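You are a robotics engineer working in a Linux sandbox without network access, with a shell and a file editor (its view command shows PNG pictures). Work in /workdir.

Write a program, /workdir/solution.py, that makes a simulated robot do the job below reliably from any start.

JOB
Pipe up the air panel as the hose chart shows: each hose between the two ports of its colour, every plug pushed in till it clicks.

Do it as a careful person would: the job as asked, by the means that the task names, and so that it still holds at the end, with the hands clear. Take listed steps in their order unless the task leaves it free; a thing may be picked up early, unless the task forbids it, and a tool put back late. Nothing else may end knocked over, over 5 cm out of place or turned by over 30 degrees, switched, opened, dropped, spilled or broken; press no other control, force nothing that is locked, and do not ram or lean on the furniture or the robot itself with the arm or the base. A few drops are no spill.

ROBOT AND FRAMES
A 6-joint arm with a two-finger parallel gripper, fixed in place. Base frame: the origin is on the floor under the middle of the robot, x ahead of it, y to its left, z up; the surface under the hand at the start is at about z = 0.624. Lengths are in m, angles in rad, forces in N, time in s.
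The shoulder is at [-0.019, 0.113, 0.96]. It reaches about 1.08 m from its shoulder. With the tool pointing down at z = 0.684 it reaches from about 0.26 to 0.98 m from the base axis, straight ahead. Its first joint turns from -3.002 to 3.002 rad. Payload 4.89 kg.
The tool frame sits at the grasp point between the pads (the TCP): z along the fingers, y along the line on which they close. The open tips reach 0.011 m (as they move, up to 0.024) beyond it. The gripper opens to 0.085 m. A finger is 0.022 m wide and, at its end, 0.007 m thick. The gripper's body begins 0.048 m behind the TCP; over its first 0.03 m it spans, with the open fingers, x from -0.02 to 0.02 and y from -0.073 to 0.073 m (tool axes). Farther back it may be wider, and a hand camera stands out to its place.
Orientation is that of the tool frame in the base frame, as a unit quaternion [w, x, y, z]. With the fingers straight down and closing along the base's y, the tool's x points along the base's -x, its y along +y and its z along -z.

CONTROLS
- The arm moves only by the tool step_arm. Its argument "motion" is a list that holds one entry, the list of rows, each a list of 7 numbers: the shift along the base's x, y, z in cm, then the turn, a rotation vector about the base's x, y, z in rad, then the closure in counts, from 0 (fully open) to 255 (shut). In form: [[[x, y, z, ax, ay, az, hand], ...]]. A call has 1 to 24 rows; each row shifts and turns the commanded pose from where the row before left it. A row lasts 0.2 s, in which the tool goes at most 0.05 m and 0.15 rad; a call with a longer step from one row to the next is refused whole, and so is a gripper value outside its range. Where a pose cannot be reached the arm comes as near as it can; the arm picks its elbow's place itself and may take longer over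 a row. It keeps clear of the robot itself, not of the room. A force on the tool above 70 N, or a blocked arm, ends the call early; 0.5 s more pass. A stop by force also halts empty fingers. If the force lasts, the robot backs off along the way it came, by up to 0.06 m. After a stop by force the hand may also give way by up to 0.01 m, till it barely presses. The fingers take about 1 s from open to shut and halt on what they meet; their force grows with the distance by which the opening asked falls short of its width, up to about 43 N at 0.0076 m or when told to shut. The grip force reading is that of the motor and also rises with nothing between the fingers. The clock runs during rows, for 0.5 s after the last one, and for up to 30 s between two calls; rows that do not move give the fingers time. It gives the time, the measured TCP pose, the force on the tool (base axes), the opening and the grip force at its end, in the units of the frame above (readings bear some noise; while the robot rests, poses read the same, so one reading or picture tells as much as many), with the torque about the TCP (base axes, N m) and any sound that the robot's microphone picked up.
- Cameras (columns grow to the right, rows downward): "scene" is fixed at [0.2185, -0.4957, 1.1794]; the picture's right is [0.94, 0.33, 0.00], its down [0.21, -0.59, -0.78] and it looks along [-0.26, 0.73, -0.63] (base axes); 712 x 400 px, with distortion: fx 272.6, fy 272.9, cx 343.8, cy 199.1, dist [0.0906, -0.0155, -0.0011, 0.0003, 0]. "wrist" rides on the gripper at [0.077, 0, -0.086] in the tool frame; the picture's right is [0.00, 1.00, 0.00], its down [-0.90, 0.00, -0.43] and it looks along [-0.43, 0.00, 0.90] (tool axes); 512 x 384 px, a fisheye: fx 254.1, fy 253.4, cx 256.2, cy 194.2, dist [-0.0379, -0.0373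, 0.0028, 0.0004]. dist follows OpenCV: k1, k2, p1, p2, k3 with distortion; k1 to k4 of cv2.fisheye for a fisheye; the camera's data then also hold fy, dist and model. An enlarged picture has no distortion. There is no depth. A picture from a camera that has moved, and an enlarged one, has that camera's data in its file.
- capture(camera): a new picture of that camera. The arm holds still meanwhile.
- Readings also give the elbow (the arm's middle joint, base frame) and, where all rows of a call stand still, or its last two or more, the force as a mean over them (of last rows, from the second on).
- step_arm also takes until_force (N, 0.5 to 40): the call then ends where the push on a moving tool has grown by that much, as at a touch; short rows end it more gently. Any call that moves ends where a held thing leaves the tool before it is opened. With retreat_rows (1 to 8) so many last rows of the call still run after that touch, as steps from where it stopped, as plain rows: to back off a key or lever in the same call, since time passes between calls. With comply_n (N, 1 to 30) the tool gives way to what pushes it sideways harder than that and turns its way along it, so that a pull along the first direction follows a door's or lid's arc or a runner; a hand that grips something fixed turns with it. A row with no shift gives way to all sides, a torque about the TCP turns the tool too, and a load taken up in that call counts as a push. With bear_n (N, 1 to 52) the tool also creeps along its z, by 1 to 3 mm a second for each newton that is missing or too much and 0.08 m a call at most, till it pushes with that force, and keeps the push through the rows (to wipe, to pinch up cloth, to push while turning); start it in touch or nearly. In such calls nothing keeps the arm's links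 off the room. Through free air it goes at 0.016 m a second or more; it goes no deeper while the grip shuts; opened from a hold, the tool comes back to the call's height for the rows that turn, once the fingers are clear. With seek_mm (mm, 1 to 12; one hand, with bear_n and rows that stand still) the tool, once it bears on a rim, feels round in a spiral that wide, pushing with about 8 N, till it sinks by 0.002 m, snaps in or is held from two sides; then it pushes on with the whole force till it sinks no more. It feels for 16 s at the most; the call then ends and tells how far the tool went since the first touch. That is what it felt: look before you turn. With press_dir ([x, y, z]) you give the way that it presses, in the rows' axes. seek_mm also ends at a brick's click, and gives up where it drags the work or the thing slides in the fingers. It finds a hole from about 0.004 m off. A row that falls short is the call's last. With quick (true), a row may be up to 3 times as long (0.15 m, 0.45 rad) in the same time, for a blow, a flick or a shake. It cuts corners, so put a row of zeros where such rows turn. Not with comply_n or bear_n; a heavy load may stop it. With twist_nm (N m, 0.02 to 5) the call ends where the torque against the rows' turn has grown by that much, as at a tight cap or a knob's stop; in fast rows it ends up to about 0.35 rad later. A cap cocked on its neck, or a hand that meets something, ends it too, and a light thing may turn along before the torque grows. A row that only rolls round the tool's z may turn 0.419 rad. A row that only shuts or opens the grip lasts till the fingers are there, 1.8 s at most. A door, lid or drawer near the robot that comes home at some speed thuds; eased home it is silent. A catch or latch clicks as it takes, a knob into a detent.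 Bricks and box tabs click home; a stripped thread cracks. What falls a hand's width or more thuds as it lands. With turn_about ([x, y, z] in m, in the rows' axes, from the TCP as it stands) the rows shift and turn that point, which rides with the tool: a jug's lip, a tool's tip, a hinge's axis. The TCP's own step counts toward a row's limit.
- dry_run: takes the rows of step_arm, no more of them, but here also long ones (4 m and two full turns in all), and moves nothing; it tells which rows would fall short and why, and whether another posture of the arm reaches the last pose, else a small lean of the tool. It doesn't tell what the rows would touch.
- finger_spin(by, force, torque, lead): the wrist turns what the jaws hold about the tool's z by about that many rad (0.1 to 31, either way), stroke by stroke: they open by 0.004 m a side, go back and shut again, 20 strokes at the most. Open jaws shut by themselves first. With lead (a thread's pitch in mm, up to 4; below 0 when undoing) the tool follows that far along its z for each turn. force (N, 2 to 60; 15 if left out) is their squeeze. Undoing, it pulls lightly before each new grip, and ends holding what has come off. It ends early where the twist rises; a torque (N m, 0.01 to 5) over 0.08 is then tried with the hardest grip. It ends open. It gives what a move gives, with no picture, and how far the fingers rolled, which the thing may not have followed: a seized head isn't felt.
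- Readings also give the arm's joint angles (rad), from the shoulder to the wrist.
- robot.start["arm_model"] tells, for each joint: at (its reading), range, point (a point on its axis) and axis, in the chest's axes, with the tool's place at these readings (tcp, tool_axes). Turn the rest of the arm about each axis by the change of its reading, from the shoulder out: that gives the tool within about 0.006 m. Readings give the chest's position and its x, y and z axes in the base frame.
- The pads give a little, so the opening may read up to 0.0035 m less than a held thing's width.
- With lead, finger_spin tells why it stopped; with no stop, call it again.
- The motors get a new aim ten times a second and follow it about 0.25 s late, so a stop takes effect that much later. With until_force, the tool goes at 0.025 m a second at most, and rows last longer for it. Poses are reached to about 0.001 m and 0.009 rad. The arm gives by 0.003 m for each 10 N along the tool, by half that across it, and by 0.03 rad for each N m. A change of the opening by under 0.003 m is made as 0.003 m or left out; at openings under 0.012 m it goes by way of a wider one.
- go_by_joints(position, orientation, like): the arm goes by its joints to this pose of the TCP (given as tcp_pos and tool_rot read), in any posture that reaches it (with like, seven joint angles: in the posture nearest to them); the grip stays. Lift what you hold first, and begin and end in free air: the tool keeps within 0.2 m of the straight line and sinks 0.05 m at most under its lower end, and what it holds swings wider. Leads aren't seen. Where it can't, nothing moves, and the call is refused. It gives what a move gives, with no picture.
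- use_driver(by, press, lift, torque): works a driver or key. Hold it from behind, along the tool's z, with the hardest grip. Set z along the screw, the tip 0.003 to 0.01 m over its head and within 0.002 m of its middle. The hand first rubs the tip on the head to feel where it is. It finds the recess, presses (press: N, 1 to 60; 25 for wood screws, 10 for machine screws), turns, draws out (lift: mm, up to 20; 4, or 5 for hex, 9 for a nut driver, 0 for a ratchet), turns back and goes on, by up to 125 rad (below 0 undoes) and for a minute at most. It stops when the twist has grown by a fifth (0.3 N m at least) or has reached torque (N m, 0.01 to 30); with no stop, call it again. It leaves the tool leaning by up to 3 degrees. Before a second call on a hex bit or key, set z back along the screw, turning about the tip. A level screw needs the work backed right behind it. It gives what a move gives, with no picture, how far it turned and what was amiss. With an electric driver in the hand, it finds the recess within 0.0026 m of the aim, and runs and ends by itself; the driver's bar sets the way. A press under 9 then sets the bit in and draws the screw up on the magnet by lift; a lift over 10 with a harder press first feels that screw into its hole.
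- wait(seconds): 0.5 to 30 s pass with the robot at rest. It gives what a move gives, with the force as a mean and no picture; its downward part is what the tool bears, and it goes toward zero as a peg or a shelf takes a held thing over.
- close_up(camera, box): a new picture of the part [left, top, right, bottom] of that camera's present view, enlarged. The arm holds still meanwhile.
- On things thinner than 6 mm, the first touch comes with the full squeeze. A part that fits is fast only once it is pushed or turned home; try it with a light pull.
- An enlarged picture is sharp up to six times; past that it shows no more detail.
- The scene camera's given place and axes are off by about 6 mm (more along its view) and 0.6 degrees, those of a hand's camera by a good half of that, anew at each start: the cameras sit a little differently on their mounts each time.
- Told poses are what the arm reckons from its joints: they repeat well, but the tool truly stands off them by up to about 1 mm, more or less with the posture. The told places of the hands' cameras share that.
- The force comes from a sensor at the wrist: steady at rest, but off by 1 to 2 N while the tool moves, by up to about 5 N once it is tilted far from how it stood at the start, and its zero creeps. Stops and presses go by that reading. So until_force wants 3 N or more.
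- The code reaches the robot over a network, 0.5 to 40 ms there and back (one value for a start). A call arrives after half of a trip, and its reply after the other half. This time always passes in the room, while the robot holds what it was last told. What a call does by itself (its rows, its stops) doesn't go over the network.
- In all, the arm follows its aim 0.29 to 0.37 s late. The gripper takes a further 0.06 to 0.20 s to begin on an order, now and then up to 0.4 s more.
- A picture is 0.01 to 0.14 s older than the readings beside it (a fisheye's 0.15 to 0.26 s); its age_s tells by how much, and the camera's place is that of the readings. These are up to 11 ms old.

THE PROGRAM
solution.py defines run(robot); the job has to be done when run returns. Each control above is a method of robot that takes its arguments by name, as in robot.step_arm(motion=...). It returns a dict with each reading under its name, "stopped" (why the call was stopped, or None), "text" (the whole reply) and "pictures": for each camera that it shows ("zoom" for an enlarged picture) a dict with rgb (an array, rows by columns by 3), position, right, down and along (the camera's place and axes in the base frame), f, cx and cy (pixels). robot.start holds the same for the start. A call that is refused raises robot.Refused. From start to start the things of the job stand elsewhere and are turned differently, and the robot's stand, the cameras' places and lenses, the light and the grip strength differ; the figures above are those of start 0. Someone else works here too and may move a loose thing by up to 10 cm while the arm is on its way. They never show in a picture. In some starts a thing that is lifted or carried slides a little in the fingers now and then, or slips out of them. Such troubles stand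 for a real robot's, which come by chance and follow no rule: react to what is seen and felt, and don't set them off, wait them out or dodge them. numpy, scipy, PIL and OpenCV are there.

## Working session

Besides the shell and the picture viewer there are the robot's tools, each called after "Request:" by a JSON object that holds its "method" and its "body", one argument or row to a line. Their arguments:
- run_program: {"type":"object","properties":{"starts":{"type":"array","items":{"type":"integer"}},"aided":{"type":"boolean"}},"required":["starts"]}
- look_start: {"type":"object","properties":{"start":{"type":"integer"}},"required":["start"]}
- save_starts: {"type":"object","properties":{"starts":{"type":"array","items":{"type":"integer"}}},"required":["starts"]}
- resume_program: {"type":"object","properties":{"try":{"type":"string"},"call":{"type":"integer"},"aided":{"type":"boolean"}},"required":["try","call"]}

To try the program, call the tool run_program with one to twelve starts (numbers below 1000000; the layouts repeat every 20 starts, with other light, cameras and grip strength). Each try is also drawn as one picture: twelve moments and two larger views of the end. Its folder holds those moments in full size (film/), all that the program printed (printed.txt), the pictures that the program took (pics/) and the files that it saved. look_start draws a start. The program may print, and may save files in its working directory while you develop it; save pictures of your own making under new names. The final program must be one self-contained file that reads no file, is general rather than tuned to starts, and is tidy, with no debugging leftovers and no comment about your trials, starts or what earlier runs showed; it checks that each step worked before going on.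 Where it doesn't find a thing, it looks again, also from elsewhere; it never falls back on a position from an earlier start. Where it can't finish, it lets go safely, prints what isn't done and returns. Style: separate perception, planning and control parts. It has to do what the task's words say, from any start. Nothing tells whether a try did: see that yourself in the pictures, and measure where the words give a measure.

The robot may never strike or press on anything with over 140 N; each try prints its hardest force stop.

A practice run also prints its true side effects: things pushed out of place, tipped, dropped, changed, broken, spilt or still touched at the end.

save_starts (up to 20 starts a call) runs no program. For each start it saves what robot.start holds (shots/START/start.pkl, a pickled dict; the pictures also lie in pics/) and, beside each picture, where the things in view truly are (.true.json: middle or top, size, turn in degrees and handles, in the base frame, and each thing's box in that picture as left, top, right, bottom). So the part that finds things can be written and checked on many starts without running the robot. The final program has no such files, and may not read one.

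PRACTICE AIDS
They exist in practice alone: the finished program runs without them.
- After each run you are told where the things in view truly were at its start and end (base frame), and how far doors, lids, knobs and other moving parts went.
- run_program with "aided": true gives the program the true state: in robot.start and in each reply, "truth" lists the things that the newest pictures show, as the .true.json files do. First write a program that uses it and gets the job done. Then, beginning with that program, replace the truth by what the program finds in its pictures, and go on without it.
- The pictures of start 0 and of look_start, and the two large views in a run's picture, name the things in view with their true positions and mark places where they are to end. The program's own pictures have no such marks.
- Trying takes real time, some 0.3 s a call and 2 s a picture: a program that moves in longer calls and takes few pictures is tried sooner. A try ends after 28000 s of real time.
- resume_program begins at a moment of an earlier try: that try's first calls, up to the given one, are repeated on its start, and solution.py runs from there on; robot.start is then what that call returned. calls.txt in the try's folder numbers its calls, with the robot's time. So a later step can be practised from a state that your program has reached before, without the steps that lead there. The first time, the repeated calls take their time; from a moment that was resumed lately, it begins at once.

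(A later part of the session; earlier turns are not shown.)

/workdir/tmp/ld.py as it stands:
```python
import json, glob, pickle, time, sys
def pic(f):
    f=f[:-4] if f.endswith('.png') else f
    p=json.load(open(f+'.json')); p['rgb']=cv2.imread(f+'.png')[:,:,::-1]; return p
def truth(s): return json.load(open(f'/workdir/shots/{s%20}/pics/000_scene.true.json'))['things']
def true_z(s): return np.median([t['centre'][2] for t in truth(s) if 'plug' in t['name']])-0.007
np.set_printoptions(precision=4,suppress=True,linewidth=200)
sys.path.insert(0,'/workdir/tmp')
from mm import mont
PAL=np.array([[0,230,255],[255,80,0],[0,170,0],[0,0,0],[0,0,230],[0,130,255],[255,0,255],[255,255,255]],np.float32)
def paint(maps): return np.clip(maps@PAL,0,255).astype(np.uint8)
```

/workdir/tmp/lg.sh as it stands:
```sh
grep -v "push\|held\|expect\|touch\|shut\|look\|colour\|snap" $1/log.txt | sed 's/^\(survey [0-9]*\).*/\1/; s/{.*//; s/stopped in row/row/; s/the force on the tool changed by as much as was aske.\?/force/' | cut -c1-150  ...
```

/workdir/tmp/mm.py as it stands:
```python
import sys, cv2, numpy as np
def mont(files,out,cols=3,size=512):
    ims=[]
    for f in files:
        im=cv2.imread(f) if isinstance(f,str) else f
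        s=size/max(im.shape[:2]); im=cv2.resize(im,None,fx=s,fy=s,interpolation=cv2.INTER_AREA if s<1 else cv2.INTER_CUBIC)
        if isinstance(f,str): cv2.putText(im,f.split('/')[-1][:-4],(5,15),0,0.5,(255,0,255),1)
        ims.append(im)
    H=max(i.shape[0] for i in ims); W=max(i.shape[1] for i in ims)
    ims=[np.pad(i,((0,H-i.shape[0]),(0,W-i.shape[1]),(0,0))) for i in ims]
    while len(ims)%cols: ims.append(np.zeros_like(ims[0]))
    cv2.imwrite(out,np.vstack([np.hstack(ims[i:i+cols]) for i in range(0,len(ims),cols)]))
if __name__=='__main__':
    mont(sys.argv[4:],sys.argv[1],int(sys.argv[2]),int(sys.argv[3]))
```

```bash
cd /workdir && bash tmp/lg.sh runs/029_start102 2>&1 | cut -c1-200 | head -150
```

```text
row score 11.475223818958607 39 fit [7, 5, 4, 5, 5, 5, 5, 5, 4, 5] rms mm 0.16 [-2. 3.4 1.4 3.8 0.8 -2.9] bench 0.6288 chart votes 
 2 plan 10.6 blackL>park(0.42,1.8) redR>10(0.09,3.0) greenR>11(0.05,3.9) yellowR>7(-0.06,0.0) blueR>6(-0.11,0.1) blackR>3(-0.28,-0.0) orangeR>4(-0.24 STEP black to None 0.425 from [0.04 0.079 0.007] 4
 4 plan 10.8 redR>10(0.09,3.0) greenR>11(0.05,3.9) yellowR>7(-0.06,0.0) blueR>6(-0.11,0.1) blackR>3(-0.28,3.0) orangeR>4(-0.24,3.9) STEP red to 10 0.09 from [0.183 0.104 0.007] 118.7 plug h 7.0 pitch 
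 6 plan 11.9 yellowL>5(0.11,0.5) blueR>6(-0.15,3.3) blackR>3(-0.28,3.0) orangeR>park(-0.42,4.8) redL>8(0.26,0.0) greenL>9(0.31,2.1) orangeL>1(-0.07,1 STEP yellow to 5 0.11 from [-0.31 0.058 0.007] 141
 9 STEP yellow to 7 None from [0.111 0.092 0.007] 239.3 plug h 7.0 pitch -0.3 score 1.54 r 7 open 26.0 side 0.0 swerve 0 cost 0.0 
 12 plan 12.6 blueR>6(-0.15,3.4) blackR>3(-0.28,3.0) orangeR>park(-0.42,4.8) redL>8(0.26,0.0) greenL>9(0.31,2.1) orangeL>1(-0.07,1.8) STEP blue to 6 -0.155 from [-0.126 0.111 0.007] 310.0 plug h 7.0 p
 15 STEP blue to 2 None from [-0.103 0.161 0.007] 409.4 plug h 7.8 pitch -5.2 score 1.19 r 7 open 26.0 side 0.0 swerve 0 cost 10.0 REGRIP MISSED BORE 0.0 0.0 True REGRIP MISSED BORE 0.0 0.0022 True MI
 26 STEP blue to 2 None from [-0.108 0.089 0.007] 731.6 plug h 7.0 pitch 1.0 score 1.30 r 3 open 18.0 side 0.0 swerve 0 cost 30.9 CLEARING -0.18 None heard thud 774.1 
 28 STEP blue to 2 None from [-0.184 0.075 0.007] 784.2 plug h 7.0 pitch -0.4 score 1.36 r 7 open 23.5 side 1.2 swerve 0 cost 14.3 
 31 plan 11.1 blackR>3(-0.28,3.0) orangeR>4(-0.24,4.9) redL>8(0.26,0.0) greenL>9(0.31,5.1) STEP black to 3 -0.28 from [0.424 0.114 0.007] 854.8 plug h 7.0 pitch -0.1 score 1.39 r 7 open 26.0 side 0.0 
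 34 STEP black to 0 None from [-0.282 0.102 0.007] 953.2 plug h 7.0 pitch 0.7 score 1.24 r 7 open 26.0 side 0.0 swerve 0 cost 0.0 lean 0.01 
 37 plan 9.0 orangeR>4(-0.24,4.9) redL>8(0.26,0.0) greenL>9(0.31,5.1) STEP orange to 4 -0.245 from [0.334 0.093 0.007] 1024.5 plug h 7.0 pitch 0.0 score 1.44 r 7 open 26.0 side 0.0 swerve 0 cost 0.0 
 40 STEP orange to 1 None from [-0.253 0.167 0.007] 1125.6 plug h 8.1 pitch -6.7 score 0.69 r 3 open 18.0 side 0.0 swerve 0 cost 36.5 CLEARING -0.225 None heard thud 1165.0 
 42 STEP orange to 1 None from [-0.25 0.078 0.007] 1177.9 plug h 7.8 pitch -5.1 score 1.18 r 7 open 26.0 side 0.0 swerve -22 cost 11.1 
 45 plan 4.6 redL>8(0.26,0.0) greenL>9(0.31,5.1) STEP red to 8 0.26 from [0.214 0.113 0.007] 1249.4 plug h 7.0 pitch -0.8 score 1.31 r 7 open 26.0 side 0.0 swerve 0 cost 1.0 
 48 STEP red to 10 None from [0.262 0.101 0.007] 1345.9 plug h 7.0 pitch 0.6 score 1.37 r 7 open 26.0 side 0.0 swerve 0 cost 10.0 
 51 plan 5.0 greenL>9(0.32,5.0) STEP green to 9 0.315 from [-0.05 0.155 0.007] 1417.3 plug h 7.5 pitch 3.8 score 1.22 r 3 open 18.0 side 0.0 swerve 0 cost 36.4 PUT OFF 
 53 plan 9.4 greenL>9(0.32,9.4) STEP green to 9 0.315 from [-0.048 0.155 0.007] 1439.3 plug h 7.4 pitch 3.6 score 1.20 r 3 open 18.0 side 0.0 swerve 2 cost 37.5 PUT OFF 
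 55 plan 12.9 greenR>park(0.32,12.8) greenL>9(0.32,0.1) STEP green to None 0.315 from [-0.025 0.134 0.007] 1461.7 plug h 7.0 pitch -1.3 score 0.88 r 3 open 18.0 side 0.0 swerve 0 cost 33.9 PUT OFF 
 57 plan 13.0 greenL>9(0.32,13.0) STEP green to 9 0.315 from [-0.05 0.155 0.007] 1483.8 plug h 7.4 pitch 3.7 score 1.22 r 3 open 18.0 side 0.0 swerve 2 cost 37.4 PUT OFF 
 59 plan 16.9 greenR>park(0.32,16.8) greenL>9(0.32,0.1) STEP green to None 0.315 from [-0.024 0.135 0.007] 1505.8 plug h 7.0 pitch -1.0 score 0.86 r 7 open 22.5 side 1.8 swerve -30 cost 32.4 stop row 
 61 plan 21.2 greenR>11(0.15,21.2) STEP green to 11 0.15 from [-0.021 0.123 0.007] 1565.6 plug h 27.0 pitch 4.6 score 1.21 r 3 open 17.5 side -0.3 swerve -20 cost 42.0 PUT OFF 
 63 plan 22.6 greenL>9(0.32,22.6) STEP green to 9 0.32 from [-0.021 0.125 0.007] 1588.0 plug h 26.7 pitch 5.0 score 1.23 r 3 open 18.0 side 0.0 swerve -18 cost 44.2 CLEARING 0.305 0.41500000000000065 
 65 plan 11.2 greenR>11(0.15,11.2) STEP green to 11 0.15 from [-0.024 0.102 0.007] 1630.7 plug h 34.8 pitch 10.3 score 1.41 r 7 open 19.5 side -1.2 swerve 0 cost 43.4 PUT OFF 
 67 plan 14.7 greenR>11(0.15,14.7) STEP green to 11 0.15 from [-0.024 0.102 0.007] 1653.2 plug h 35.0 pitch 11.0 score 1.41 r 7 open 19.0 side -1.0 swerve 0 cost 44.2 PUT OFF 
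 69 plan 18.6 greenR>11(0.15,18.6) STEP green to 11 0.15 from [-0.031 0.104 0.007] 1675.5 plug h 34.7 pitch 10.5 score 1.42 r 7 open 19.0 side -1.0 swerve 0 cost 44.2 PUT OFF 
 71 plan 23.2 greenR>11(0.15,23.2) STEP green to 11 0.15 from [-0.022 0.103 0.007] 1698.2 plug h 35.0 pitch 10.7 score 1.40 r 3 open 18.0 side 0.0 swerve 0 cost 46.3 CLEARING 0.365 0.2550000000000007 
 73 plan 0.1 greenL>9(0.32,0.1) STEP green to 9 0.315 from [0.25 0.114 0.007] 1779.0 plug h 7.0 pitch 1.9 score 1.46 r 3 open 18.0 side 0.0 swerve 0 cost 30.6 PUT OFF 
 75 plan 4.1 greenL>9(0.32,4.1) STEP green to 9 0.315 from [0.25 0.114 0.007] 1801.4 plug h 7.0 pitch 1.7 score 1.45 r 3 open 18.0 side 0.0 swerve 0 cost 31.9 CLEARING 0.3 0.41000000000000064 
 77 plan 0.1 greenL>9(0.32,0.1) STEP green to 9 0.315 from [0.304 0.099 0.007] 1880.3 plug h 7.0 pitch 0.8 score 1.48 r 7 open 26.0 side 0.0 swerve 0 cost 12.0 
 80 STEP green to 11 None from [0.304 0.106 0.007] 1979.0 plug h 7.0 pitch -1.0 score 1.48 r 7 open 26.0 side 0.0 swerve 0 cost 0.0 
 83 
```

```bash
cd /workdir && grep -n "STEP blue to 2" -A40 runs/029_start102/printed.txt | cut -c1-220 | head -90
```

```text
(no output)
```

```bash
cd /workdir && cat src/60_job.py
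```

```text
# ---------------------------------------------------------------------------------------------------------------------
# Control: the job
# ---------------------------------------------------------------------------------------------------------------------

MAX_ROUNDS = 80
MAX_EMPTY_SURVEYS = 6
TRAVEL_HEIGHT = 0.11
CLEAR_HEIGHT = 0.17
HANG_HEIGHT = 0.50
SNAG_FORCE = 7
GIVE = 0.0003  # of the arm, in m for each N
GRIP_BOX = (186, 168, 326, 342)  # the part of the hand's picture that shows what the fingers hold

# Where the camera stands to see the bores: side, front, height, swing and lean.
BORE_VIEWS = ((0.00, 0.22, 0.17, 0.0, 0.85), (-0.20, 0.20, 0.17, 0.0, 0.80), (-0.30, 0.10, 0.22, -0.7, 0.30),
              (-0.19, 0.11, 0.20, 0.0, 0.15), (-0.06, 0.10, 0.22, 0.7, 0.30), (0.00, 0.11, 0.20, 0.0, 0.15),
              (0.06, 0.10, 0.22, -0.7, 0.30), (0.19, 0.11, 0.20, 0.0, 0.15), (0.30, 0.10, 0.22, 0.7, 0.30),
              (0.20, 0.20, 0.17, 0.0, 0.80))

# How far to the right and up the aim is shifted, one go after another, while the plug meets the port's face.
BORE_SEARCH = 0.0022 * np.array([(0, 0), (0, 1), (0, -1), (0, 2), (1, 0.5), (-1, 0.5), (0, -2), (1, -0.5), (-1, -0.5)])
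LOG = []  #DBG
def note(kind, **data):  #DBG
    LOG.append(kind)  #DBG
    flat = {k: ([x.picture for x in v] if k == 'views' else vars(v) if hasattr(v, '__dataclass_fields__') else v) for k, v in data.items()}  #DBG
    pickle.dump(flat, open('n%03d_%s.pkl' % (len(LOG), kind), 'wb'))  #DBG
    return len(LOG)  #DBG


class Job:
    """What is known of the panel and the hoses, and the steps that pipe it up."""

    def __init__(self, robot):
        self.arm = Arm(robot)
        self.panel = None
        self.chart = None
        self.gain = None  # the white balance of the newest view of the bench
        self.seated = {}  # the colour of the plug that has clicked into each filled port
        self.parked = {}  # the lanes that have been tried for laying each hose down
        self.put_off = []  # places of plugs whose move came to nothing
        self.misses = []  # places where a grasp failed

    # Looking

    def find_panel(self):
        """Finds the ports and the camera's true seat, trying from several sides; tells whether it did."""
        arm = self.arm
        home, view = arm.position, arm.first_view()
        for turn in (0, 0.3, -0.3, 0.6, -0.6):
            if turn:
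                arm.move(np.array([*arm.position[:2], home[2]]))
                arm.move(Rotation.from_rotvec(turn * UP).apply(home), facing(yaw_of(home) + turn, 0.4))
                view = arm.wide_view()
            spots = hose_spots(view)
            if len(spots) < 100:
                continue
            middle = np.median(spots, axis=0)
            yaw = yaw_of(middle)
            arm.move(middle - 0.10 * heading(yaw + turn) + 0.22 * UP, facing(yaw + turn / 2, 0.7))
            rough = find_port_row(arm.wide_view())
            fit = rough and fit_panel(self.bore_views(rough), rough)
            if fit:
                self.panel, arm.mount = fit
                note('cal', ports=self.panel.ports, mount=arm.mount)  #DBG
                return True
        return False

    def bore_views(self, panel):
        views = []
        for side, front, height, swing, lean in BORE_VIEWS:
            self.arm.place_camera(panel.at(side, front, height), facing(panel.yaw + swing, lean))
            views.append(self.arm.close_view((116, 80, 396, 235)))
        return views

    def find_chart(self):
        """Reads the chart, trying from several places; tells whether it did."""
        for side, half_width in ((0, 125), (-0.1, 115), (0.1, 115), (-0.05, 100), (0.05, 100), (0, 145)):
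            self.arm.place_camera(self.panel.at(side, 0.19, 0.30), facing(self.panel.yaw, 1.25))
            self.chart = read_chart(self.arm.close_view((256 - half_width, 10, 256 + half_width, 230)))
            if self.chart:
                return True
        return False

    def look_down(self, stations, size):
        """Views of the bench and their colour maps, for pairs of the camera's place and the point to look at."""
        views, maps = [], []
        for place, point in stations:
            self.arm.place_camera(place, facing(self.panel.yaw))
            views.append(self.arm.aimed_view(point, size))
            self.gain = white_balance(views[-1], self.panel)
            maps.append(colour_maps(views[-1], self.gain))
        return views, maps

    def survey(self, offset):
        """Looks over the bench: forgets plugs that have left their ports and gives the hoses as they lie."""
        panel = self.panel
        sides = np.linspace(-0.4, 0.4, 6) + offset
        if panel.place_of(self.arm.position)[0] > 0:
            sides = sides[::-1]
        views, maps = self.look_down([(panel.at(side, 0.22, 0.42), panel.at(side, 0.16, 0)) for side in sides], 206)
        SITS.clear()  #DBG
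        self.seated = {port: colour for port, colour in self.seated.items()
                       if sits_in(port, colour, views, maps, panel)}
        hoses = find_hoses(*bench_map(views, maps, panel), panel, self.seated)  #DBG
        log('survey', note('survey', views=views, seated=self.seated), ' '.join('%s(%.3f %.3f %d %.2f)' % (COLOURS[p.colour][:3], *self.panel.place_of(p.centre)[:2], np.degrees(wrap(yaw_of(p.axis) - self.panel.yaw)), p.score) for h in hoses for p in h.plugs), 'sits', *SITS)  #DBG
        return hoses  #DBG
        return find_hoses(*bench_map(views, maps, panel), panel, self.seated)

    def close_look(self, expected):
        """The plug and what lies round it, as seen from three sides; a plug that does not show has no score."""
        panel = self.panel
        middle = expected.centre - 0.02 * expected.axis
        side, front, _ = panel.place_of(middle)
        places = panel.at(side + np.array([0, -0.07, 0.07]), max(front, 0.06) + np.array([0.10, 0, 0]), 0.25)
        views, maps = self.look_down([(place, middle) for place in places], 160)
        plug = locate_plug(expected, views, maps, panel) or replace(expected, score=0.0)
        log('   look', note('look', views=views, expected=expected, plug=plug, seated=self.seated))  #DBG
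        return plug, *solid_points(middle, views, maps, panel)

    def look_at_hold(self, side, colour, depth):
        """How the plug sits in the fingers, as seen over two backgrounds, or None if it cannot be plugged in so."""
        arm, views = self.arm, []
        for front in (LAY_FRONT + 0.055, LAY_FRONT):
            if not self.go(side, front, TRAVEL_HEIGHT, until_force=SNAG_FORCE):
                return None
            views.append(arm.close_view(GRIP_BOX))
        hold = find_hold(views, arm.position, arm.axes, depth)
        n = note('held', views=views, position=arm.position, axes=arm.axes, depth=depth, colour=colour, truth=None, width=arm.width)  #DBG
        log('   held', n, arm.width, np.round((hold.tip - PLUG_TIP * hold.axis) * 1000, 1), 'pitch %.0f margin %.2f score %.1f' % (np.degrees(hold.pitch), find_hold.margin, hold.score))  #DBG
        wrong = is_other_colour(colour, hold, views[-1], self.gain, arm.position, arm.axes)
        return hold if hold.usable and self.holds(SLEEVE_RADIUS) and not (arm.slipping or wrong) else None

    def holds(self, radius):
        return abs(self.arm.width - 2 * radius + 0.001) < 0.003

    # Handling

    def go(self, side, front, height, **options):
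        return self.arm.move_upright(self.panel.at(side, front, height), self.panel.yaw, **options)

    def go_to_height(self, height, **options):
        return self.arm.move(np.array([*self.arm.position[:2], self.panel.bench_z + height]), **options)

    def pick(self, grasp, lean):
        """Closes the fingers on a sleeve or a hose; tells whether they hold something of its width."""
        arm, panel = self.arm, self.panel
        yaw = yaw_of(grasp.axis)
        across = heading(yaw + np.pi / 2)
        on_bench = panel.bench_z + FINGER_REACH * np.cos(lean) + FINGER_HALF_WIDTH * np.sin(lean) + TIP_CLEARANCE
        target = grasp.point + max(GRIP_DEPTH, on_bench - grasp.point[2]) * (UP - np.tan(lean) * heading(yaw))
        beside = target + grasp.sideways * across
        entry = beside + grasp.swerve * across
        skim = (2 * grasp.radius + 0.0015) * UP
        arm.set_opening(grasp.opening)
        if not (arm.move_upright(np.array([*entry[:2], panel.bench_z + TRAVEL_HEIGHT]), yaw, lean)
                and arm.move(entry + skim, facing(yaw, lean), pace=0.005, until_force=8)
                and arm.move(beside + skim, pace=0.004, until_force=8)):
            return False
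        arm.move(beside - 0.003 * UP, pace=0.003, until_force=10, settle=1)
        log('   touch at', np.round((arm.position - beside) * 1000, 1), 'height %.1f' % (1000 * (arm.position[2] - panel.bench_z)), 'w', arm.width, arm.force)  #DBG
        if arm.position[2] > target[2] + 0.003:
            return False
        arm.move(np.array([*target[:2], arm.position[2] + TIP_CLEARANCE]), pace=0.003)
        arm.set_opening(0)
        log('   shut', arm.width, 'height %.1f' % (1000 * (arm.position[2] - panel.bench_z)), arm.force)  #DBG
        return self.holds(grasp.radius)

    def carry(self, move, grasp, front):
        """Takes the held end to its lane; a loose hose goes hanging free, so that it lands on top of all others."""
        side = self.panel.place_of(self.arm.position)[0]
        if not self.go_to_height(TRAVEL_HEIGHT, until_force=SNAG_FORCE):
            return False
        if move.landing is not None:
            lead = PARKED_SPREAD if grasp.radius == SLEEVE_RADIUS else 0.03
            over = move.landing - np.copysign(lead, move.landing - move.side)
            if not (self.go(side, front - 0.02, HANG_HEIGHT, until_force=SNAG_FORCE)
                    and self.go(over, front - 0.02, HANG_HEIGHT, pace=0.02, settle=8)
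                    and self.go(over, front - 0.02, 0.38, pace=0.02, settle=0)
                    and self.go((over + move.side) / 2, front - 0.01, 0.20, pace=0.02)):
                return False
        return self.go(move.side, front, TRAVEL_HEIGHT, until_force=SNAG_FORCE) and self.holds(grasp.radius)

    def lay_down(self):
        """Lowers whatever the fingers hold till it rests on something."""
        if self.arm.width > 0.002:
            self.go_to_height(FINGER_REACH + 0.003, until_force=4)

    def let_go(self):
        """Opens the fingers a little and draws them up and away from the panel."""
        arm = self.arm
        if arm.closure == SHUT:
            arm.set_opening(max(arm.width + 0.009, 0.023))
        if self.panel.place_of(arm.position)[2] < TRAVEL_HEIGHT:
            self.go_to_height(TRAVEL_HEIGHT, pace=0.015, settle=0)
        side, front, height = self.panel.place_of(arm.position)
        self.go(side, max(front, LAY_FRONT), max(height, CLEAR_HEIGHT), settle=0)
        arm.closure = 0.0

    def push(self, at_face, rest_force):
        """Pushes the plug till it clicks or resists, more firmly once it is in the bore; gives how far it went in."""
        arm, inward = self.arm, self.panel.inward
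        for _ in range(14):
            force = arm.force - rest_force
            resistance, depth = -force @ inward, (arm.position - at_face) @ inward
            log('      push', np.round(np.array([self.panel.right, inward, UP]) @ (arm.position - at_face) * 1000, 1), np.round(np.array([self.panel.right, inward, UP]) @ force, 1))  #DBG
            limit = 20 if arm.clicked else np.interp(depth, (0.0025, 0.005, 0.008), (13, 22, 34))
            if resistance > limit - 3 or depth > 0.02 or arm.reading["stopped"]:
                break
            relief = 0.4 * GIVE * (force + resistance * inward) * (depth > 0.003)
            step = min((limit - resistance) * GIVE, 0.005) + max(-depth - 0.001, 0)
            arm.shift(step * inward + relief, pace=0.002)
        arm.shift(-GIVE * resistance * inward)
        return depth

    def push_home(self, at_face):
        """Pushes the plug in, with a second grip if it sticks or slides in the first; tells whether it clicked."""
        arm = self.arm
        rest_force, arm.clicked = arm.force, False
        if self.push(at_face, rest_force) > 0.006 and not arm.clicked:
            log('   REGRIP')  #DBG
            arm.set_opening(0.019)
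            arm.shift(-0.005 * self.panel.inward, pace=0.003)
            arm.set_opening(0)
            if self.holds(SLEEVE_RADIUS):
                self.push(at_face - 0.005 * self.panel.inward, rest_force)
        return arm.clicked

    def plug_in(self, port, colour, depth):
        """Puts the held plug into a port and tells whether it clicked; its sleeve lies by depth beyond the TCP."""
        arm, panel = self.arm, self.panel
        for aside, rise in BORE_SEARCH:
            hold = self.look_at_hold(PORT_OFFSETS[port], colour, depth)
            if hold is None:
                return False
            at_face, axes = pose_at_face(panel, port, hold)
            at_face += aside * panel.right + rise * UP
            stand_off, start = at_face - 0.015 * panel.inward, at_face - 0.006 * panel.inward
            in_line = (arm.move(stand_off + 0.02 * UP, axes, until_force=SNAG_FORCE)
                       and arm.move(stand_off, axes, until_force=SNAG_FORCE)
                       and arm.move(start, axes, pace=0.005, settle=3)
                       and np.linalg.norm(arm.position - start) < 0.003)
            if in_line and self.push_home(at_face):
                return True
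            log('   MISSED BORE', aside, rise, in_line)  #DBG
            arm.move(np.array([*stand_off[:2], arm.position[2]]), pace=0.004)
            if not (self.go(PORT_OFFSETS[port], 0.06, TRAVEL_HEIGHT, until_force=SNAG_FORCE) and in_line):
                return False
        return False

    # The course of the job

    def setbacks(self, plug):
        """The cost of going for a plug that is doubtful or has given trouble where it lies."""
        return 4 * count_near(plug.centre, self.put_off) + 6 * ramp(plug.score, 0.6, 0.3)

    def make(self, move, hoses):
        """Makes a move, or a clearing move if the fingers cannot get at the sleeve; tells whether it worked."""
        arm, panel, colour = self.arm, self.panel, move.plug.colour
        log('STEP', COLOURS[colour], 'to', move.port, move.landing and round(move.landing, 3), 'from', np.round(panel.place_of(move.plug.centre), 3), arm.reading['clock'])  #DBG
        plug, points, colours = self.close_look(move.plug)
        grasp = choose_grasp(plug, points, colours, panel, self.seated, self.misses)
        log('   plug h %.1f pitch %.1f score %.2f' % (1000 * (plug.centre[2] - panel.bench_z), np.degrees(np.arcsin(plug.axis[2])), plug.score), grasp and 'r %.0f open %.1f side %.1f swerve %.0f cost %.1f' % (grasp.radius * 1000, grasp.opening * 1000, grasp.sideways * 1000, grasp.swerve * 1000, grasp.cost))  #DBG
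        anchor = next((port for port in self.chart[colour] if port in self.seated), None)
        waits = count_near(move.plug.centre, self.put_off)
        if grasp is None or (anchor is None and is_better_later(plug, grasp, waits)):
            log('   PUT OFF')  #DBG
            return False
        aside = clearing_move(move.plug, hoses, panel, self.chart[colour], anchor, self.parked.get(colour, []))
        if grasp.radius < SLEEVE_RADIUS or move.plug.score == 0:
            move = aside
            log('   CLEARING', round(move.side, 3), move.landing)  #DBG
        goal = grasp.point if move.port is None else panel.ports[move.port]
        if grasp_lean(grasp, goal): log('   lean %.2f' % grasp_lean(grasp, goal))  #DBG
        if not self.pick(grasp, grasp_lean(grasp, goal)):
            log('   PICK FAILED')  #DBG
            self.misses.append(grasp.point)
            return False
        depth = (plug.centre - arm.position) @ arm.axes[:, 2]
        log('   expect', np.round((plug.centre - arm.position) @ arm.axes * 1000, 1))  #DBG
        if move.port is None:
            self.parked.setdefault(colour, []).append(move.side)
        if not self.carry(move, grasp, LAY_FRONT + min(np.linalg.norm(plug.centre - grasp.point), 0.05)):
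            log('   CARRY FAILED', arm.width)  #DBG
            self.misses.append(grasp.point)
            self.lay_down()
            return False
        if move.port is None:
            self.lay_down()
            return True
        if self.plug_in(move.port, colour, depth):
            self.seated[move.port] = colour
            return True
        log('   PLUG FAILED')  #DBG
        self.go(move.side if anchor is None else aside.side, LAY_FRONT, TRAVEL_HEIGHT, until_force=SNAG_FORCE)
        self.lay_down()
        return False

    def pipe_up(self):
        """Makes moves till a survey shows every port filled, or nothing more can be done."""
        empty_surveys = 0
        for number in range(MAX_ROUNDS):
            hoses = self.survey(offset=0.02 * (number % 3 - 1))
            if len(self.seated) == len(PORT_OFFSETS) or empty_surveys == MAX_EMPTY_SURVEYS:
                return
            move = choose_move(hoses, self.chart, self.seated, self.panel, self.setbacks, self.parked)
            empty_surveys = 0 if move else empty_surveys + 1
            if move:
                if not self.make(move, hoses):
                    self.put_off.append(move.plug.centre)
                self.let_go()

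    def give_up(self):
        """Puts down whatever is held and takes the hand clear."""
        if self.panel:
            if self.arm.closure == SHUT:
                self.lay_down()
            self.let_go()

    def report(self):
        if self.panel is None:
            return "Not done: the panel was not found, so no hose is plugged in."
        if self.chart is None:
            return "Not done: the chart could not be read, so no hose is plugged in."
        missing = [f"{COLOURS[colour]} in port {port + 1}" for colour, ports in self.chart.items()
                   for port in ports if port not in self.seated]
        if missing:
            return f"Not done (ports counted from the left): {', '.join(missing)}."
        return "Done: every plug clicked into its port and is seen there."


def run(robot):
    job = Job(robot)
    try:
        if job.find_panel() and job.find_chart():
            job.pipe_up()
    except robot.Refused as refusal:
        print(f"The robot refused a call: {refusal}")
        with suppress(robot.Refused):
            job.give_up()
    print(job.report())
    print('rounds', LOG.count('survey') - 1)  #DBG
```

```bash
cd /workdir && ls runs/029_start102 | head -30; cat tmp/lg.sh; grep -l "STEP blue" runs/029_start102/* 2>/dev/null
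```

```text
calls.txt
film
film.png
log.txt
n001_cal.pkl
n002_survey.pkl
n003_look.pkl
n004_survey.pkl
n005_look.pkl
n006_survey.pkl
n007_look.pkl
n008_held.pkl
n009_survey.pkl
n010_look.pkl
n011_held.pkl
n012_survey.pkl
n013_look.pkl
n014_held.pkl
n015_survey.pkl
n016_look.pkl
n017_held.pkl
n018_held.pkl
n019_held.pkl
n020_held.pkl
n021_held.pkl
n022_held.pkl
n023_held.pkl
n024_held.pkl
n025_held.pkl
n026_survey.pkl
grep -v "push\|held\|expect\|touch\|shut\|look\|colour\|snap" $1/log.txt | sed 's/^\(survey [0-9]*\).*/\1/; s/{.*//; s/stopped in row/row/; s/the force on the tool changed by as much as was aske.\?/force/' | cut -c1-150 | tr '\n' ' ' | sed 's/survey/\n/g; s/  */ /g'
runs/029_start102/log.txt
```

```bash
cd /workdir && awk '/^survey 15 /,/^survey 26 /' runs/029_start102/log.txt | cut -c1-200 | head -130
```

```text
survey 15 blu(-0.103 0.161 47 1.02) gre(-0.046 0.088 -48 1.20) gre(-0.030 0.098 -78 1.11) bla(0.423 0.114 -24 1.19) bla(0.317 0.099 0 1.14) red(0.165 0.101 -6 1.34) red(0.184 0.104 5 1.21) ora(0.288 0
STEP blue to 2 None from [-0.103  0.161  0.007] 409.4
   look 16
   plug h 7.8 pitch -5.2 score 1.19 r 7 open 26.0 side 0.0 swerve 0 cost 10.0
   touch at [ 0.1  0.2 -2. ] height 23.9 w 0.0255 [ 0.2 -0.9  0.1]
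   shut 0.0132 height 25.2 [ 0.26 -0.94  0.04]
   expect [-1.8 -0.2 17.5]
   held 17 0.0132 [-1.2 -0.  17.5] pitch -0 margin 0.49 score 3.5
   colour 1.0
      push [-1.  -6.8  0.2] [0. 0. 0.]
      push [-0.2  0.5 -0.3] [-0.1 -9.5  3.3]
      push [-0.1  4.3  1. ] [ 1.7 -6.   3.6]
      push [0.2 6.9 0.9] [ 0.  -6.6  3.5]
      push [-0.2  7.9  1.3] [  2.6 -19.8   5.4]
      push [-0.1  9.2 -0. ] [  1.9 -28.5   5.2]
      push [-0.1  9.5 -0.2] [  1.4 -30.5   4.3]
      push [-0.1  9.8 -0.3] [  1.5 -33.6   4.8]
   REGRIP
      push [ 0.5 10.1  2. ] [-1.7 -0.1  0.6]
      push [ 0.1 10.8  2.4] [ -0.8 -16.    3.8]
      push [ 0.  11.6  1.9] [ -0.4 -27.8   5.9]
      push [-0.  12.   1.7] [ -0.2 -29.9   4.6]
      push [ 0.1 12.5  1.6] [  0.3 -31.9   4.1]
   MISSED BORE 0.0 0.0 True
   held 18 0.0132 [-0.6  0.  17.5] pitch 1 margin 0.53 score 3.5
   colour 1.0
      push [-0.2 -5.9  0.1] [0. 0. 0.]
      push [-0.   2.2  0.3] [ 1.7 -3.4  0.6]
      push [-0.1  4.8  0.2] [ 1.9 -4.7  1.6]
      push [0.1 6.2 0.5] [  0.9 -16.9   4.5]
      push [0.  6.7 0.4] [  1.1 -25.3   4.1]
      push [0.1 6.8 0.2] [  1.2 -26.1   4. ]
      push [0.1 7.  0.1] [  1.3 -28.8   3.2]
   REGRIP
      push [0.4 7.2 2.4] [-0.5 -0.4  0.9]
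      push [0.3 8.3 2.6] [ -0.1 -13.5   4.1]
      push [-0.   8.9  2.5] [  0.5 -25.1   7.1]
      push [-0.1 10.   2.3] [  0.6 -32.    6.1]
   MISSED BORE 0.0 0.0022 True
   held 19 0.0132 [-1.6  0.  17.5] pitch 1 margin 0.53 score 3.4
   colour 1.0
      push [ 0.3 -6.1  0.4] [0. 0. 0.]
      push [ 0.2 -3.2 -0.4] [  3.2 -18.1   3.6]
   MISSED BORE 0.0 -0.0022 True
   held 20 0.0132 [-1.   0.  17.5] pitch 1 margin 0.45 score 3.4
   colour 1.0
      push [-0.3 -5.5 -0.2] [0. 0. 0.]
      push [ 0.2  2.  -0.2] [ 0.1 -4.7  1.7]
      push [ 0.1  2.2 -0.1] [ 0.5 -9.4  3.3]
      push [0.2 2.9 0.2] [  0.5 -11.7   3.4]
   MISSED BORE 0.0 0.0044 True
   held 21 0.0132 [-1.6  0.  17.5] pitch 1 margin 0.39 score 3.5
   colour 1.0
      push [ 0.5 -6.4 -0. ] [0. 0. 0.]
      push [-0.3 -3.4 -0.2] [  0.8 -19.2   4.4]
   MISSED BORE 0.0022 0.0011 True
   held 22 0.0132 [-1.2  0.  17.5] pitch 1 margin 0.43 score 3.4
   colour 1.0
      push [ 0.4 -5.9  0.4] [0. 0. 0.]
      push [-0.4 -3.4 -0.2] [  1.1 -22.    5.9]
   MISSED BORE -0.0022 0.0011 True
   held 23 0.0132 [-2.   0.  17.5] pitch 1 margin 0.41 score 3.4
   colour 1.0
      push [-0.1 -6.   0.6] [0. 0. 0.]
      push [-1.  -2.8  0.3] [  0.8 -18.5   4.6]
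   MISSED BORE 0.0 -0.0044 True
   held 24 0.0132 [-1.6  0.  17.5] pitch 1 margin 0.45 score 3.4
   colour 1.0
      push [-0.1 -6.6  0.3] [0. 0. 0.]
      push [-0.2 -3.2 -0.4] [  0.4 -22.1   6. ]
   MISSED BORE 0.0022 -0.0011 True
   held 25 0.0132 [-1.4  0.  17.5] pitch 1 margin 0.41 score 3.4
   colour 1.0
      push [-0.2 -6.5  0.2] [0. 0. 0.]
      push [-0.4 -3.4 -0.6] [  2.3 -20.6   3.8]
   MISSED BORE -0.0022 -0.0011 True
   PLUG FAILED
      stop stopped in row 4: the force on the tool changed by as much as was aske 714.3 [-0.1 -0.5  0.9] z 0.660
survey 26 blu(-0.108 0.089 35 1.19) gre(-0.042 0.141 -138 1.34) gre(-0.021 0.132 -126 1.03) bla(0.315 0.099 -6 1.24) bla(0.424 0.114 -24 1.19) red(0.165 0.101 -6 1.21) red(0.184 0.104 5 1.16) ora(0.33
```

```bash
cd /workdir && awk '/^survey 26 /,/^survey 34 /' runs/029_start102/log.txt | cut -c1-160 | head -70; cat tmp/sv.py; cat tmp/h3.py
```

```text
survey 26 blu(-0.108 0.089 35 1.19) gre(-0.042 0.141 -138 1.34) gre(-0.021 0.132 -126 1.03) bla(0.315 0.099 -6 1.24) bla(0.424 0.114 -24 1.19) red(0.165 0.101 -
STEP blue to 2 None from [-0.108  0.089  0.007] 731.6
   look 27
   plug h 7.0 pitch 1.0 score 1.30 r 3 open 18.0 side 0.0 swerve 0 cost 30.9
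   CLEARING -0.18 None
   touch at [ 0.1 -0.2 -0.7] height 24.5 w 0.0183 [-0.4 -1.7  5.2]
   shut 0.0048 height 24.5 [ 0.11 -0.98  2.78]
   expect [-34.5   0.2  17.7]
      heard thud 774.1
survey 28 blu(-0.184 0.075 47 1.18) gre(-0.050 0.155 -150 1.23) gre(-0.023 0.136 -120 0.95) bla(0.424 0.114 -24 1.22) bla(0.315 0.099 -6 1.17) red(0.165 0.101 -
STEP blue to 2 None from [-0.184  0.075  0.007] 784.2
   look 29
   plug h 7.0 pitch -0.4 score 1.36 r 7 open 23.5 side 1.2 swerve 0 cost 14.3
   touch at [0.3 0.3 0.4] height 25.4 w 0.0231 [-1.2 -2.5  4.5]
   shut 0.0132 height 24.4 [ 0.04 -0.73  2.67]
   expect [-2.5  1.2 17.5]
   held 30 0.0132 [-1.6  0.  17.5] pitch 1 margin 0.54 score 3.5
   colour 1.0
      push [-0.4 -5.9  0.4] [0. 0. 0.]
      push [-0.3  2.6  0.4] [ 1.3 -0.9  0.9]
      push [-0.4  5.1  0.4] [ 2.5 -2.9  0.6]
      push [-0.1  8.9  0.4] [ 1.1 -8.7  2.4]
      heard snap 835.5
      push [-0.3 13.2  0.5] [  1.7 -12.1   2.6]
      push [-0.3 13.2  0.6] [  2.2 -20.5   3.2]
survey 31 gre(-0.050 0.155 -150 1.05) gre(-0.024 0.135 -120 0.76) bla(0.424 0.114 -24 1.21) bla(0.315 0.099 -6 1.13) red(0.165 0.101 -6 1.25) red(0.184 0.104 5 
   plan 11.1  blackR>3(-0.28,3.0) orangeR>4(-0.24,4.9) redL>8(0.26,0.0) greenL>9(0.31,5.1) {'green': ['blue'], 'black': ['orange'], 'red': ['orange'], 'orange':
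STEP black to 3 -0.28 from [0.424 0.114 0.007] 854.8
   look 32
   plug h 7.0 pitch -0.1 score 1.39 r 7 open 26.0 side 0.0 swerve 0 cost 0.0
   touch at [-0.4 -0.3 -1.1] height 23.9 w 0.0255 [-2.1 -0.7  4.9]
   shut 0.0135 height 24.4 [-0.72 -1.43  3.44]
   expect [-1.4  0.4 17.4]
   held 33 0.0135 [-1.4 -0.  17.4] pitch -0 margin 0.58 score 3.5
   colour 1.0
      push [-0.2 -6.5 -0.8] [0. 0. 0.]
      push [-0.2  2.4 -0. ] [ 1.2 -2.   1.1]
      push [-0.   4.3  0.4] [ 0.4 -7.7  2.8]
      push [-0.   7.2  0.5] [  0.8 -10.6   2.9]
      push [-0.3  9.2  0.5] [  2.4 -20.7   4.6]
      heard snap 934.6
      push [ 0.1 13.4  0.5] [  0.4 -18.    4.9]
survey 34 gre(-0.050 0.155 -150 1.03) gre(-0.024 0.135 -120 0.90) bla(-0.282 0.102 41 1.16) red(0.165 0.101 -6 1.22) red(0.184 0.104 5 1.18) ora(0.335 0.093 -24
import sys
exec(open('/workdir/solution.py').read()); exec(open('/workdir/tmp/ld.py').read())
def load(run):
    cal=pickle.load(open(sorted(glob.glob(run+'/n*_cal.pkl'))[-1],'rb'))
    return Panel(cal['ports']),cal['mount']
def mosaic(views,panel,step=0.0013):
    grid = plane_grid(panel.at(0, 0.17, 0.01), panel.right, -panel.inward, 0.5, 0.22, step)
    out=np.zeros(grid.shape,np.uint8); nearest=np.full(grid.shape[:2],np.inf)
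    for v in views:
        d=np.where(v.shows(grid,1),np.linalg.norm(grid-v.position,axis=2),np.inf); b=d<nearest
        out[b]=v.sample(v.rgb,grid)[b]; nearest[b]=d[b]
    return np.ascontiguousarray(out[:,:,::-1])
if __name__=='__main__':
    run=sys.argv[1]; panel,mount=load(run)
    fs=sorted(glob.glob(run+'/n*_survey.pkl'))
    if len(sys.argv)>2: fs=[f for f in fs if str(int(f.split('/')[-1][1:4])) in sys.argv[2:]]
    ims=[]
    for f in fs:
        d=pickle.load(open(f,'rb')); im=mosaic([View(p,mount) for p in d['views']],panel)
        cv2.putText(im,f.split('/')[-1][:4],(5,20),0,0.7,(255,0,255),2); ims.append(im)
    mont(ims,'/workdir/tmp/o.png',2,770)
exec(open('/workdir/tmp/h2.py').read().split("if __name__=='__main__':\n  R")[0])
R=[]
for a in sys.argv[1:]:
    run,ns=a.split(':'); run='runs/'+run; panel,mount=load(run)
    for n in ns.split(','):
        d=pickle.load(open(run+'/n%03d_held.pkl'%int(n),'rb')); vs=[View(p,mount) for p in d['views']]; v=vs[-1]
        h=find_hold(vs,d['position'],d['axes'],d['depth']); im=draw(v,d,h)
        cv2.putText(im,'%s/%s p%.0f s%.1f'%(run[-2:],n,np.degrees(h.pitch),h.score),(2,15),0,0.6,(255,0,255),2); R.append(im)
mont(R,'tmp/o.png',8,500)
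```

```bash
cd /workdir && python3 tmp/sv.py runs/029_start102 12 15 26 28 && cp tmp/o.png tmp/o1.png && python3 tmp/h3.py 029_start102:17,18,19,20,21,30 && cp tmp/o.png tmp/o2.png
```

```text
(no output)
```

View /workdir/tmp/o1.png

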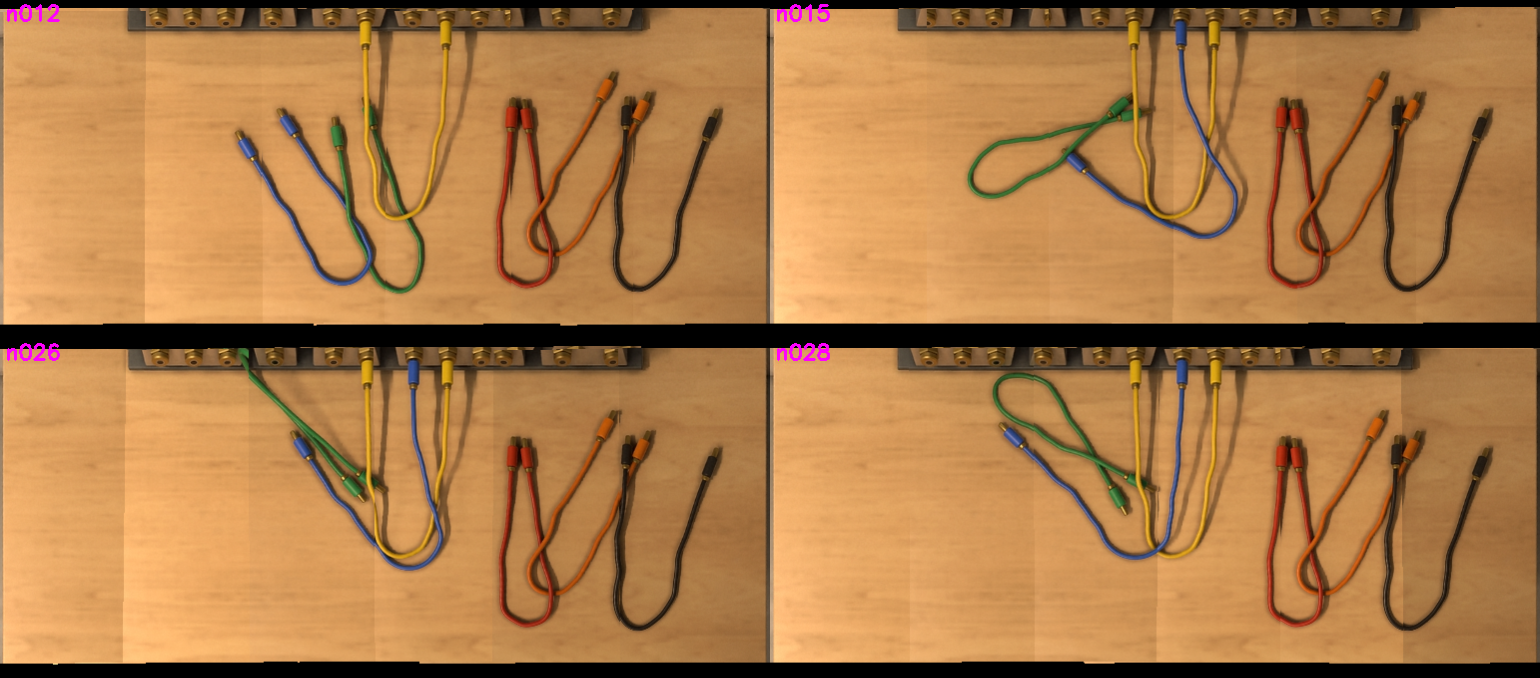

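View /workdir/tmp/o2.png

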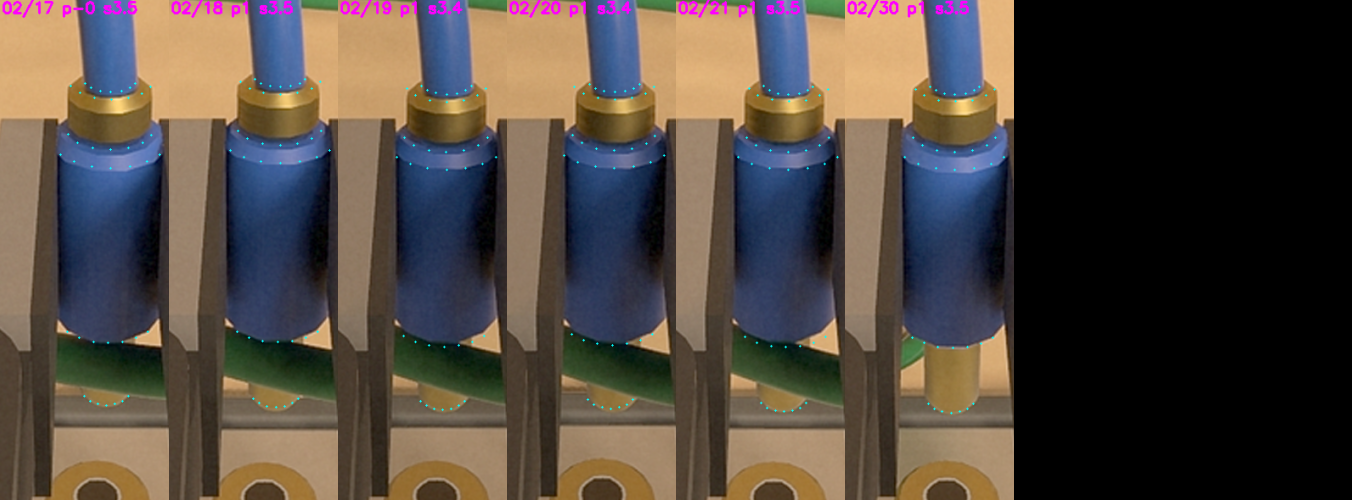

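```bash
cd /workdir && cat src/25_held.py; cat tmp/holdstat.py; cat tmp/ld.py; ls runs | wc -l; ls runs/*/n*_held.pkl | wc -l
```

```text
@dataclass
class Hold:
    """How a plug sits in the fingers: its tip in the tool's frame, and how far the tip is turned up."""
    tip: np.ndarray
    pitch: float
    score: float = 0.0

    @property
    def axis(self):
        return np.array([-np.cos(self.pitch), 0, -np.sin(self.pitch)])

    @property
    def usable(self):
        """Whether the plug shows clearly, lies well within the fingers and is not turned too far."""
        sleeve = self.tip - PLUG_TIP * self.axis
        return self.score > 2.4 and abs(sleeve[0]) < 0.011 and abs(self.pitch) < 0.36


# The rims of a held plug that the camera sees: distance behind the tip, radius, arc from the top (rad), weight.
PLUG_RIMS = ((0.0010, 0.0033, 1.0, 0.8), (0.0141, 0.0069, 0.75, 1.0), (0.0380, 0.0069, 0.9, 0.7),
             (0.0390, 0.0049, 1.2, 1.0), (0.0450, 0.0046, 1.2, 0.4), (0.0450, 0.0029, 1.2, 0.8))


def find_hold(views, position, axes, depth):
    """The hold that best fits pictures of the fingers, for a sleeve that lies so far beyond the TCP.

    It has edges at the plug's rims and none along the back of the sleeve. An edge counts only if all the pictures
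    show it, which rules out the background. The tool's pose is that of the last picture.
    """
    shades = np.log([cv2.GaussianBlur(view.rgb.astype(np.float32), (0, 0), 1.0) + 12 for view in views])
    shades = np.dstack(shades - 0.6 * shades.mean(axis=3, keepdims=True))
    shifts, pitches = np.meshgrid(np.arange(-0.018, 0.0121, 0.0002), np.arange(-0.7, 0.701, 0.0125))
    ways = np.dstack([-np.cos(pitches), 0 * pitches, -np.sin(pitches)]).reshape(-1, 1, 3)
    tips = np.dstack([shifts, 0 * shifts, 0 * shifts + depth]).reshape(-1, 1, 3) + PLUG_TIP * ways

    def edge_strength(behind, radius, arc):
        angles = np.linspace(-arc, arc, 9)[:, None]
        rims = tips - behind * ways + radius * (np.cos(angles) * np.cross(ways, [0, 1, 0]) + np.sin(angles) * [0, 1, 0])
        ahead, astern = (views[-1].sample(shades, position + (rims + step * ways) @ axes.T) for step in (5e-4, -5e-4))
        contrast = np.linalg.norm((ahead - astern).reshape(-1, 3, 3, len(views), 3).mean(axis=2), axis=3).min(axis=2)
        return np.sqrt(contrast / (contrast + 0.1)).mean(axis=1)

    score = sum(weight * edge_strength(*rim) for *rim, weight in PLUG_RIMS) - 0.3 * np.abs(pitches.ravel())
    score -= np.max([edge_strength(behind, SLEEVE_RADIUS, 0.8) for behind in np.arange(0.017, 0.036, 0.001)], axis=0)
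    best = score.argmax()
    find_hold.margin = score[best] - score[np.linalg.norm(tips[:, 0] - tips[best, 0], axis=1) > 0.004].max()  #DBG
    return Hold(tips[best, 0], pitches.ravel()[best], score[best])


def is_other_colour(colour, hold, view, gain, position, axes):
    """Whether the hose right behind a held plug is clearly not of this colour."""
    back = hold.tip + HOSE_RADIUS * np.cross(hold.axis, [0, 1, 0]) - (PLUG_TIP - PLUG_TAIL + 0.006) * hold.axis
    patch = plane_grid(back, hold.axis, np.array([0, 1, 0]), 0.003, 0.001, 0.0005)
    shares = view.sample(colour_maps(view, gain), position + patch @ axes.T).mean(axis=(0, 1))
    log('   colour', shares.round(2)[colour])  #DBG
    return shares[:len(COLOURS)].max() > shares[colour] + 0.7


def sits_in(port, colour, views, maps, panel):
    """Whether a plug of that colour is seen in the port."""
    plug = Plug(colour, panel.ports[port] - SLEEVE_HALF * panel.inward, panel.inward)
    scores = [plug_match(plug, [view], [np.dstack(plug_evidence(layers, colour))])
              for view, layers in zip(views, maps) if view.shows(plug.centre)]
    SITS.append(round(max(scores, default=9), 1))  #DBG
    return not scores or max(scores) > -0.1
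SITS = []  #DBG
import sys,re,os,numpy as np
rows=[]
for r in sys.argv[1:]:
    if not os.path.exists(r+'/log.txt'): continue
    for blk in open(r+'/log.txt').read().split('STEP')[1:]:
        blk=blk.split('\nsurvey')[0]
        h=re.search(r'held (\d+) (\S+) \[ *(\S+) +\S+ +([^\] ]+) *\] pitch (\S+)',blk)
        if not h: continue
        w=float(re.search(r'shut (\S+)',blk)[1]); p=float(re.search(r'plug h \S+ pitch (\S+)',blk)[1]); ex=float(re.search(r'expect \[ *(\S+)',blk)[1])
        l=re.search(r'lean (\S+)',blk); lean=np.degrees(float(l[1])) if l else 0
        rows.append((r[5:],h[1],w*1000,float(h[2])*1000,float(h[3])-ex,float(h[4]),float(h[5]),float(h[5])-(p-lean),blk.count('MISSED'),blk.count('REGRIP'),'snap' in blk))
print(len(rows))
A=np.array([r[2:8] for r in rows]); print('dw',np.percentile(A[:,1]-A[:,0],[0,1,5,50,95,99,100]).round(1),'w',np.percentile(A[:,1],[0,1,5,50,95,99,100]).round(1))
for r in sorted(rows,key=lambda r:r[7]):
    if r[8] or r[9] or not r[10] or abs(r[7])>9 or r[3]<12.8 or abs(r[4])>3: print('%s %s w %.1f>%.1f dx %.1f depth %.1f pitch %.0f dp %.0f missed %d regrip %d ok %d'%r)
import json, glob, pickle, time, sys
def pic(f):
    f=f[:-4] if f.endswith('.png') else f
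    p=json.load(open(f+'.json')); p['rgb']=cv2.imread(f+'.png')[:,:,::-1]; return p
def truth(s): return json.load(open(f'/workdir/shots/{s%20}/pics/000_scene.true.json'))['things']
def true_z(s): return np.median([t['centre'][2] for t in truth(s) if 'plug' in t['name']])-0.007
np.set_printoptions(precision=4,suppress=True,linewidth=200)
sys.path.insert(0,'/workdir/tmp')
from mm import mont
PAL=np.array([[0,230,255],[255,80,0],[0,170,0],[0,0,0],[0,0,230],[0,130,255],[255,0,255],[255,255,255]],np.float32)
def paint(maps): return np.clip(maps@PAL,0,255).astype(np.uint8)
120
1486
```

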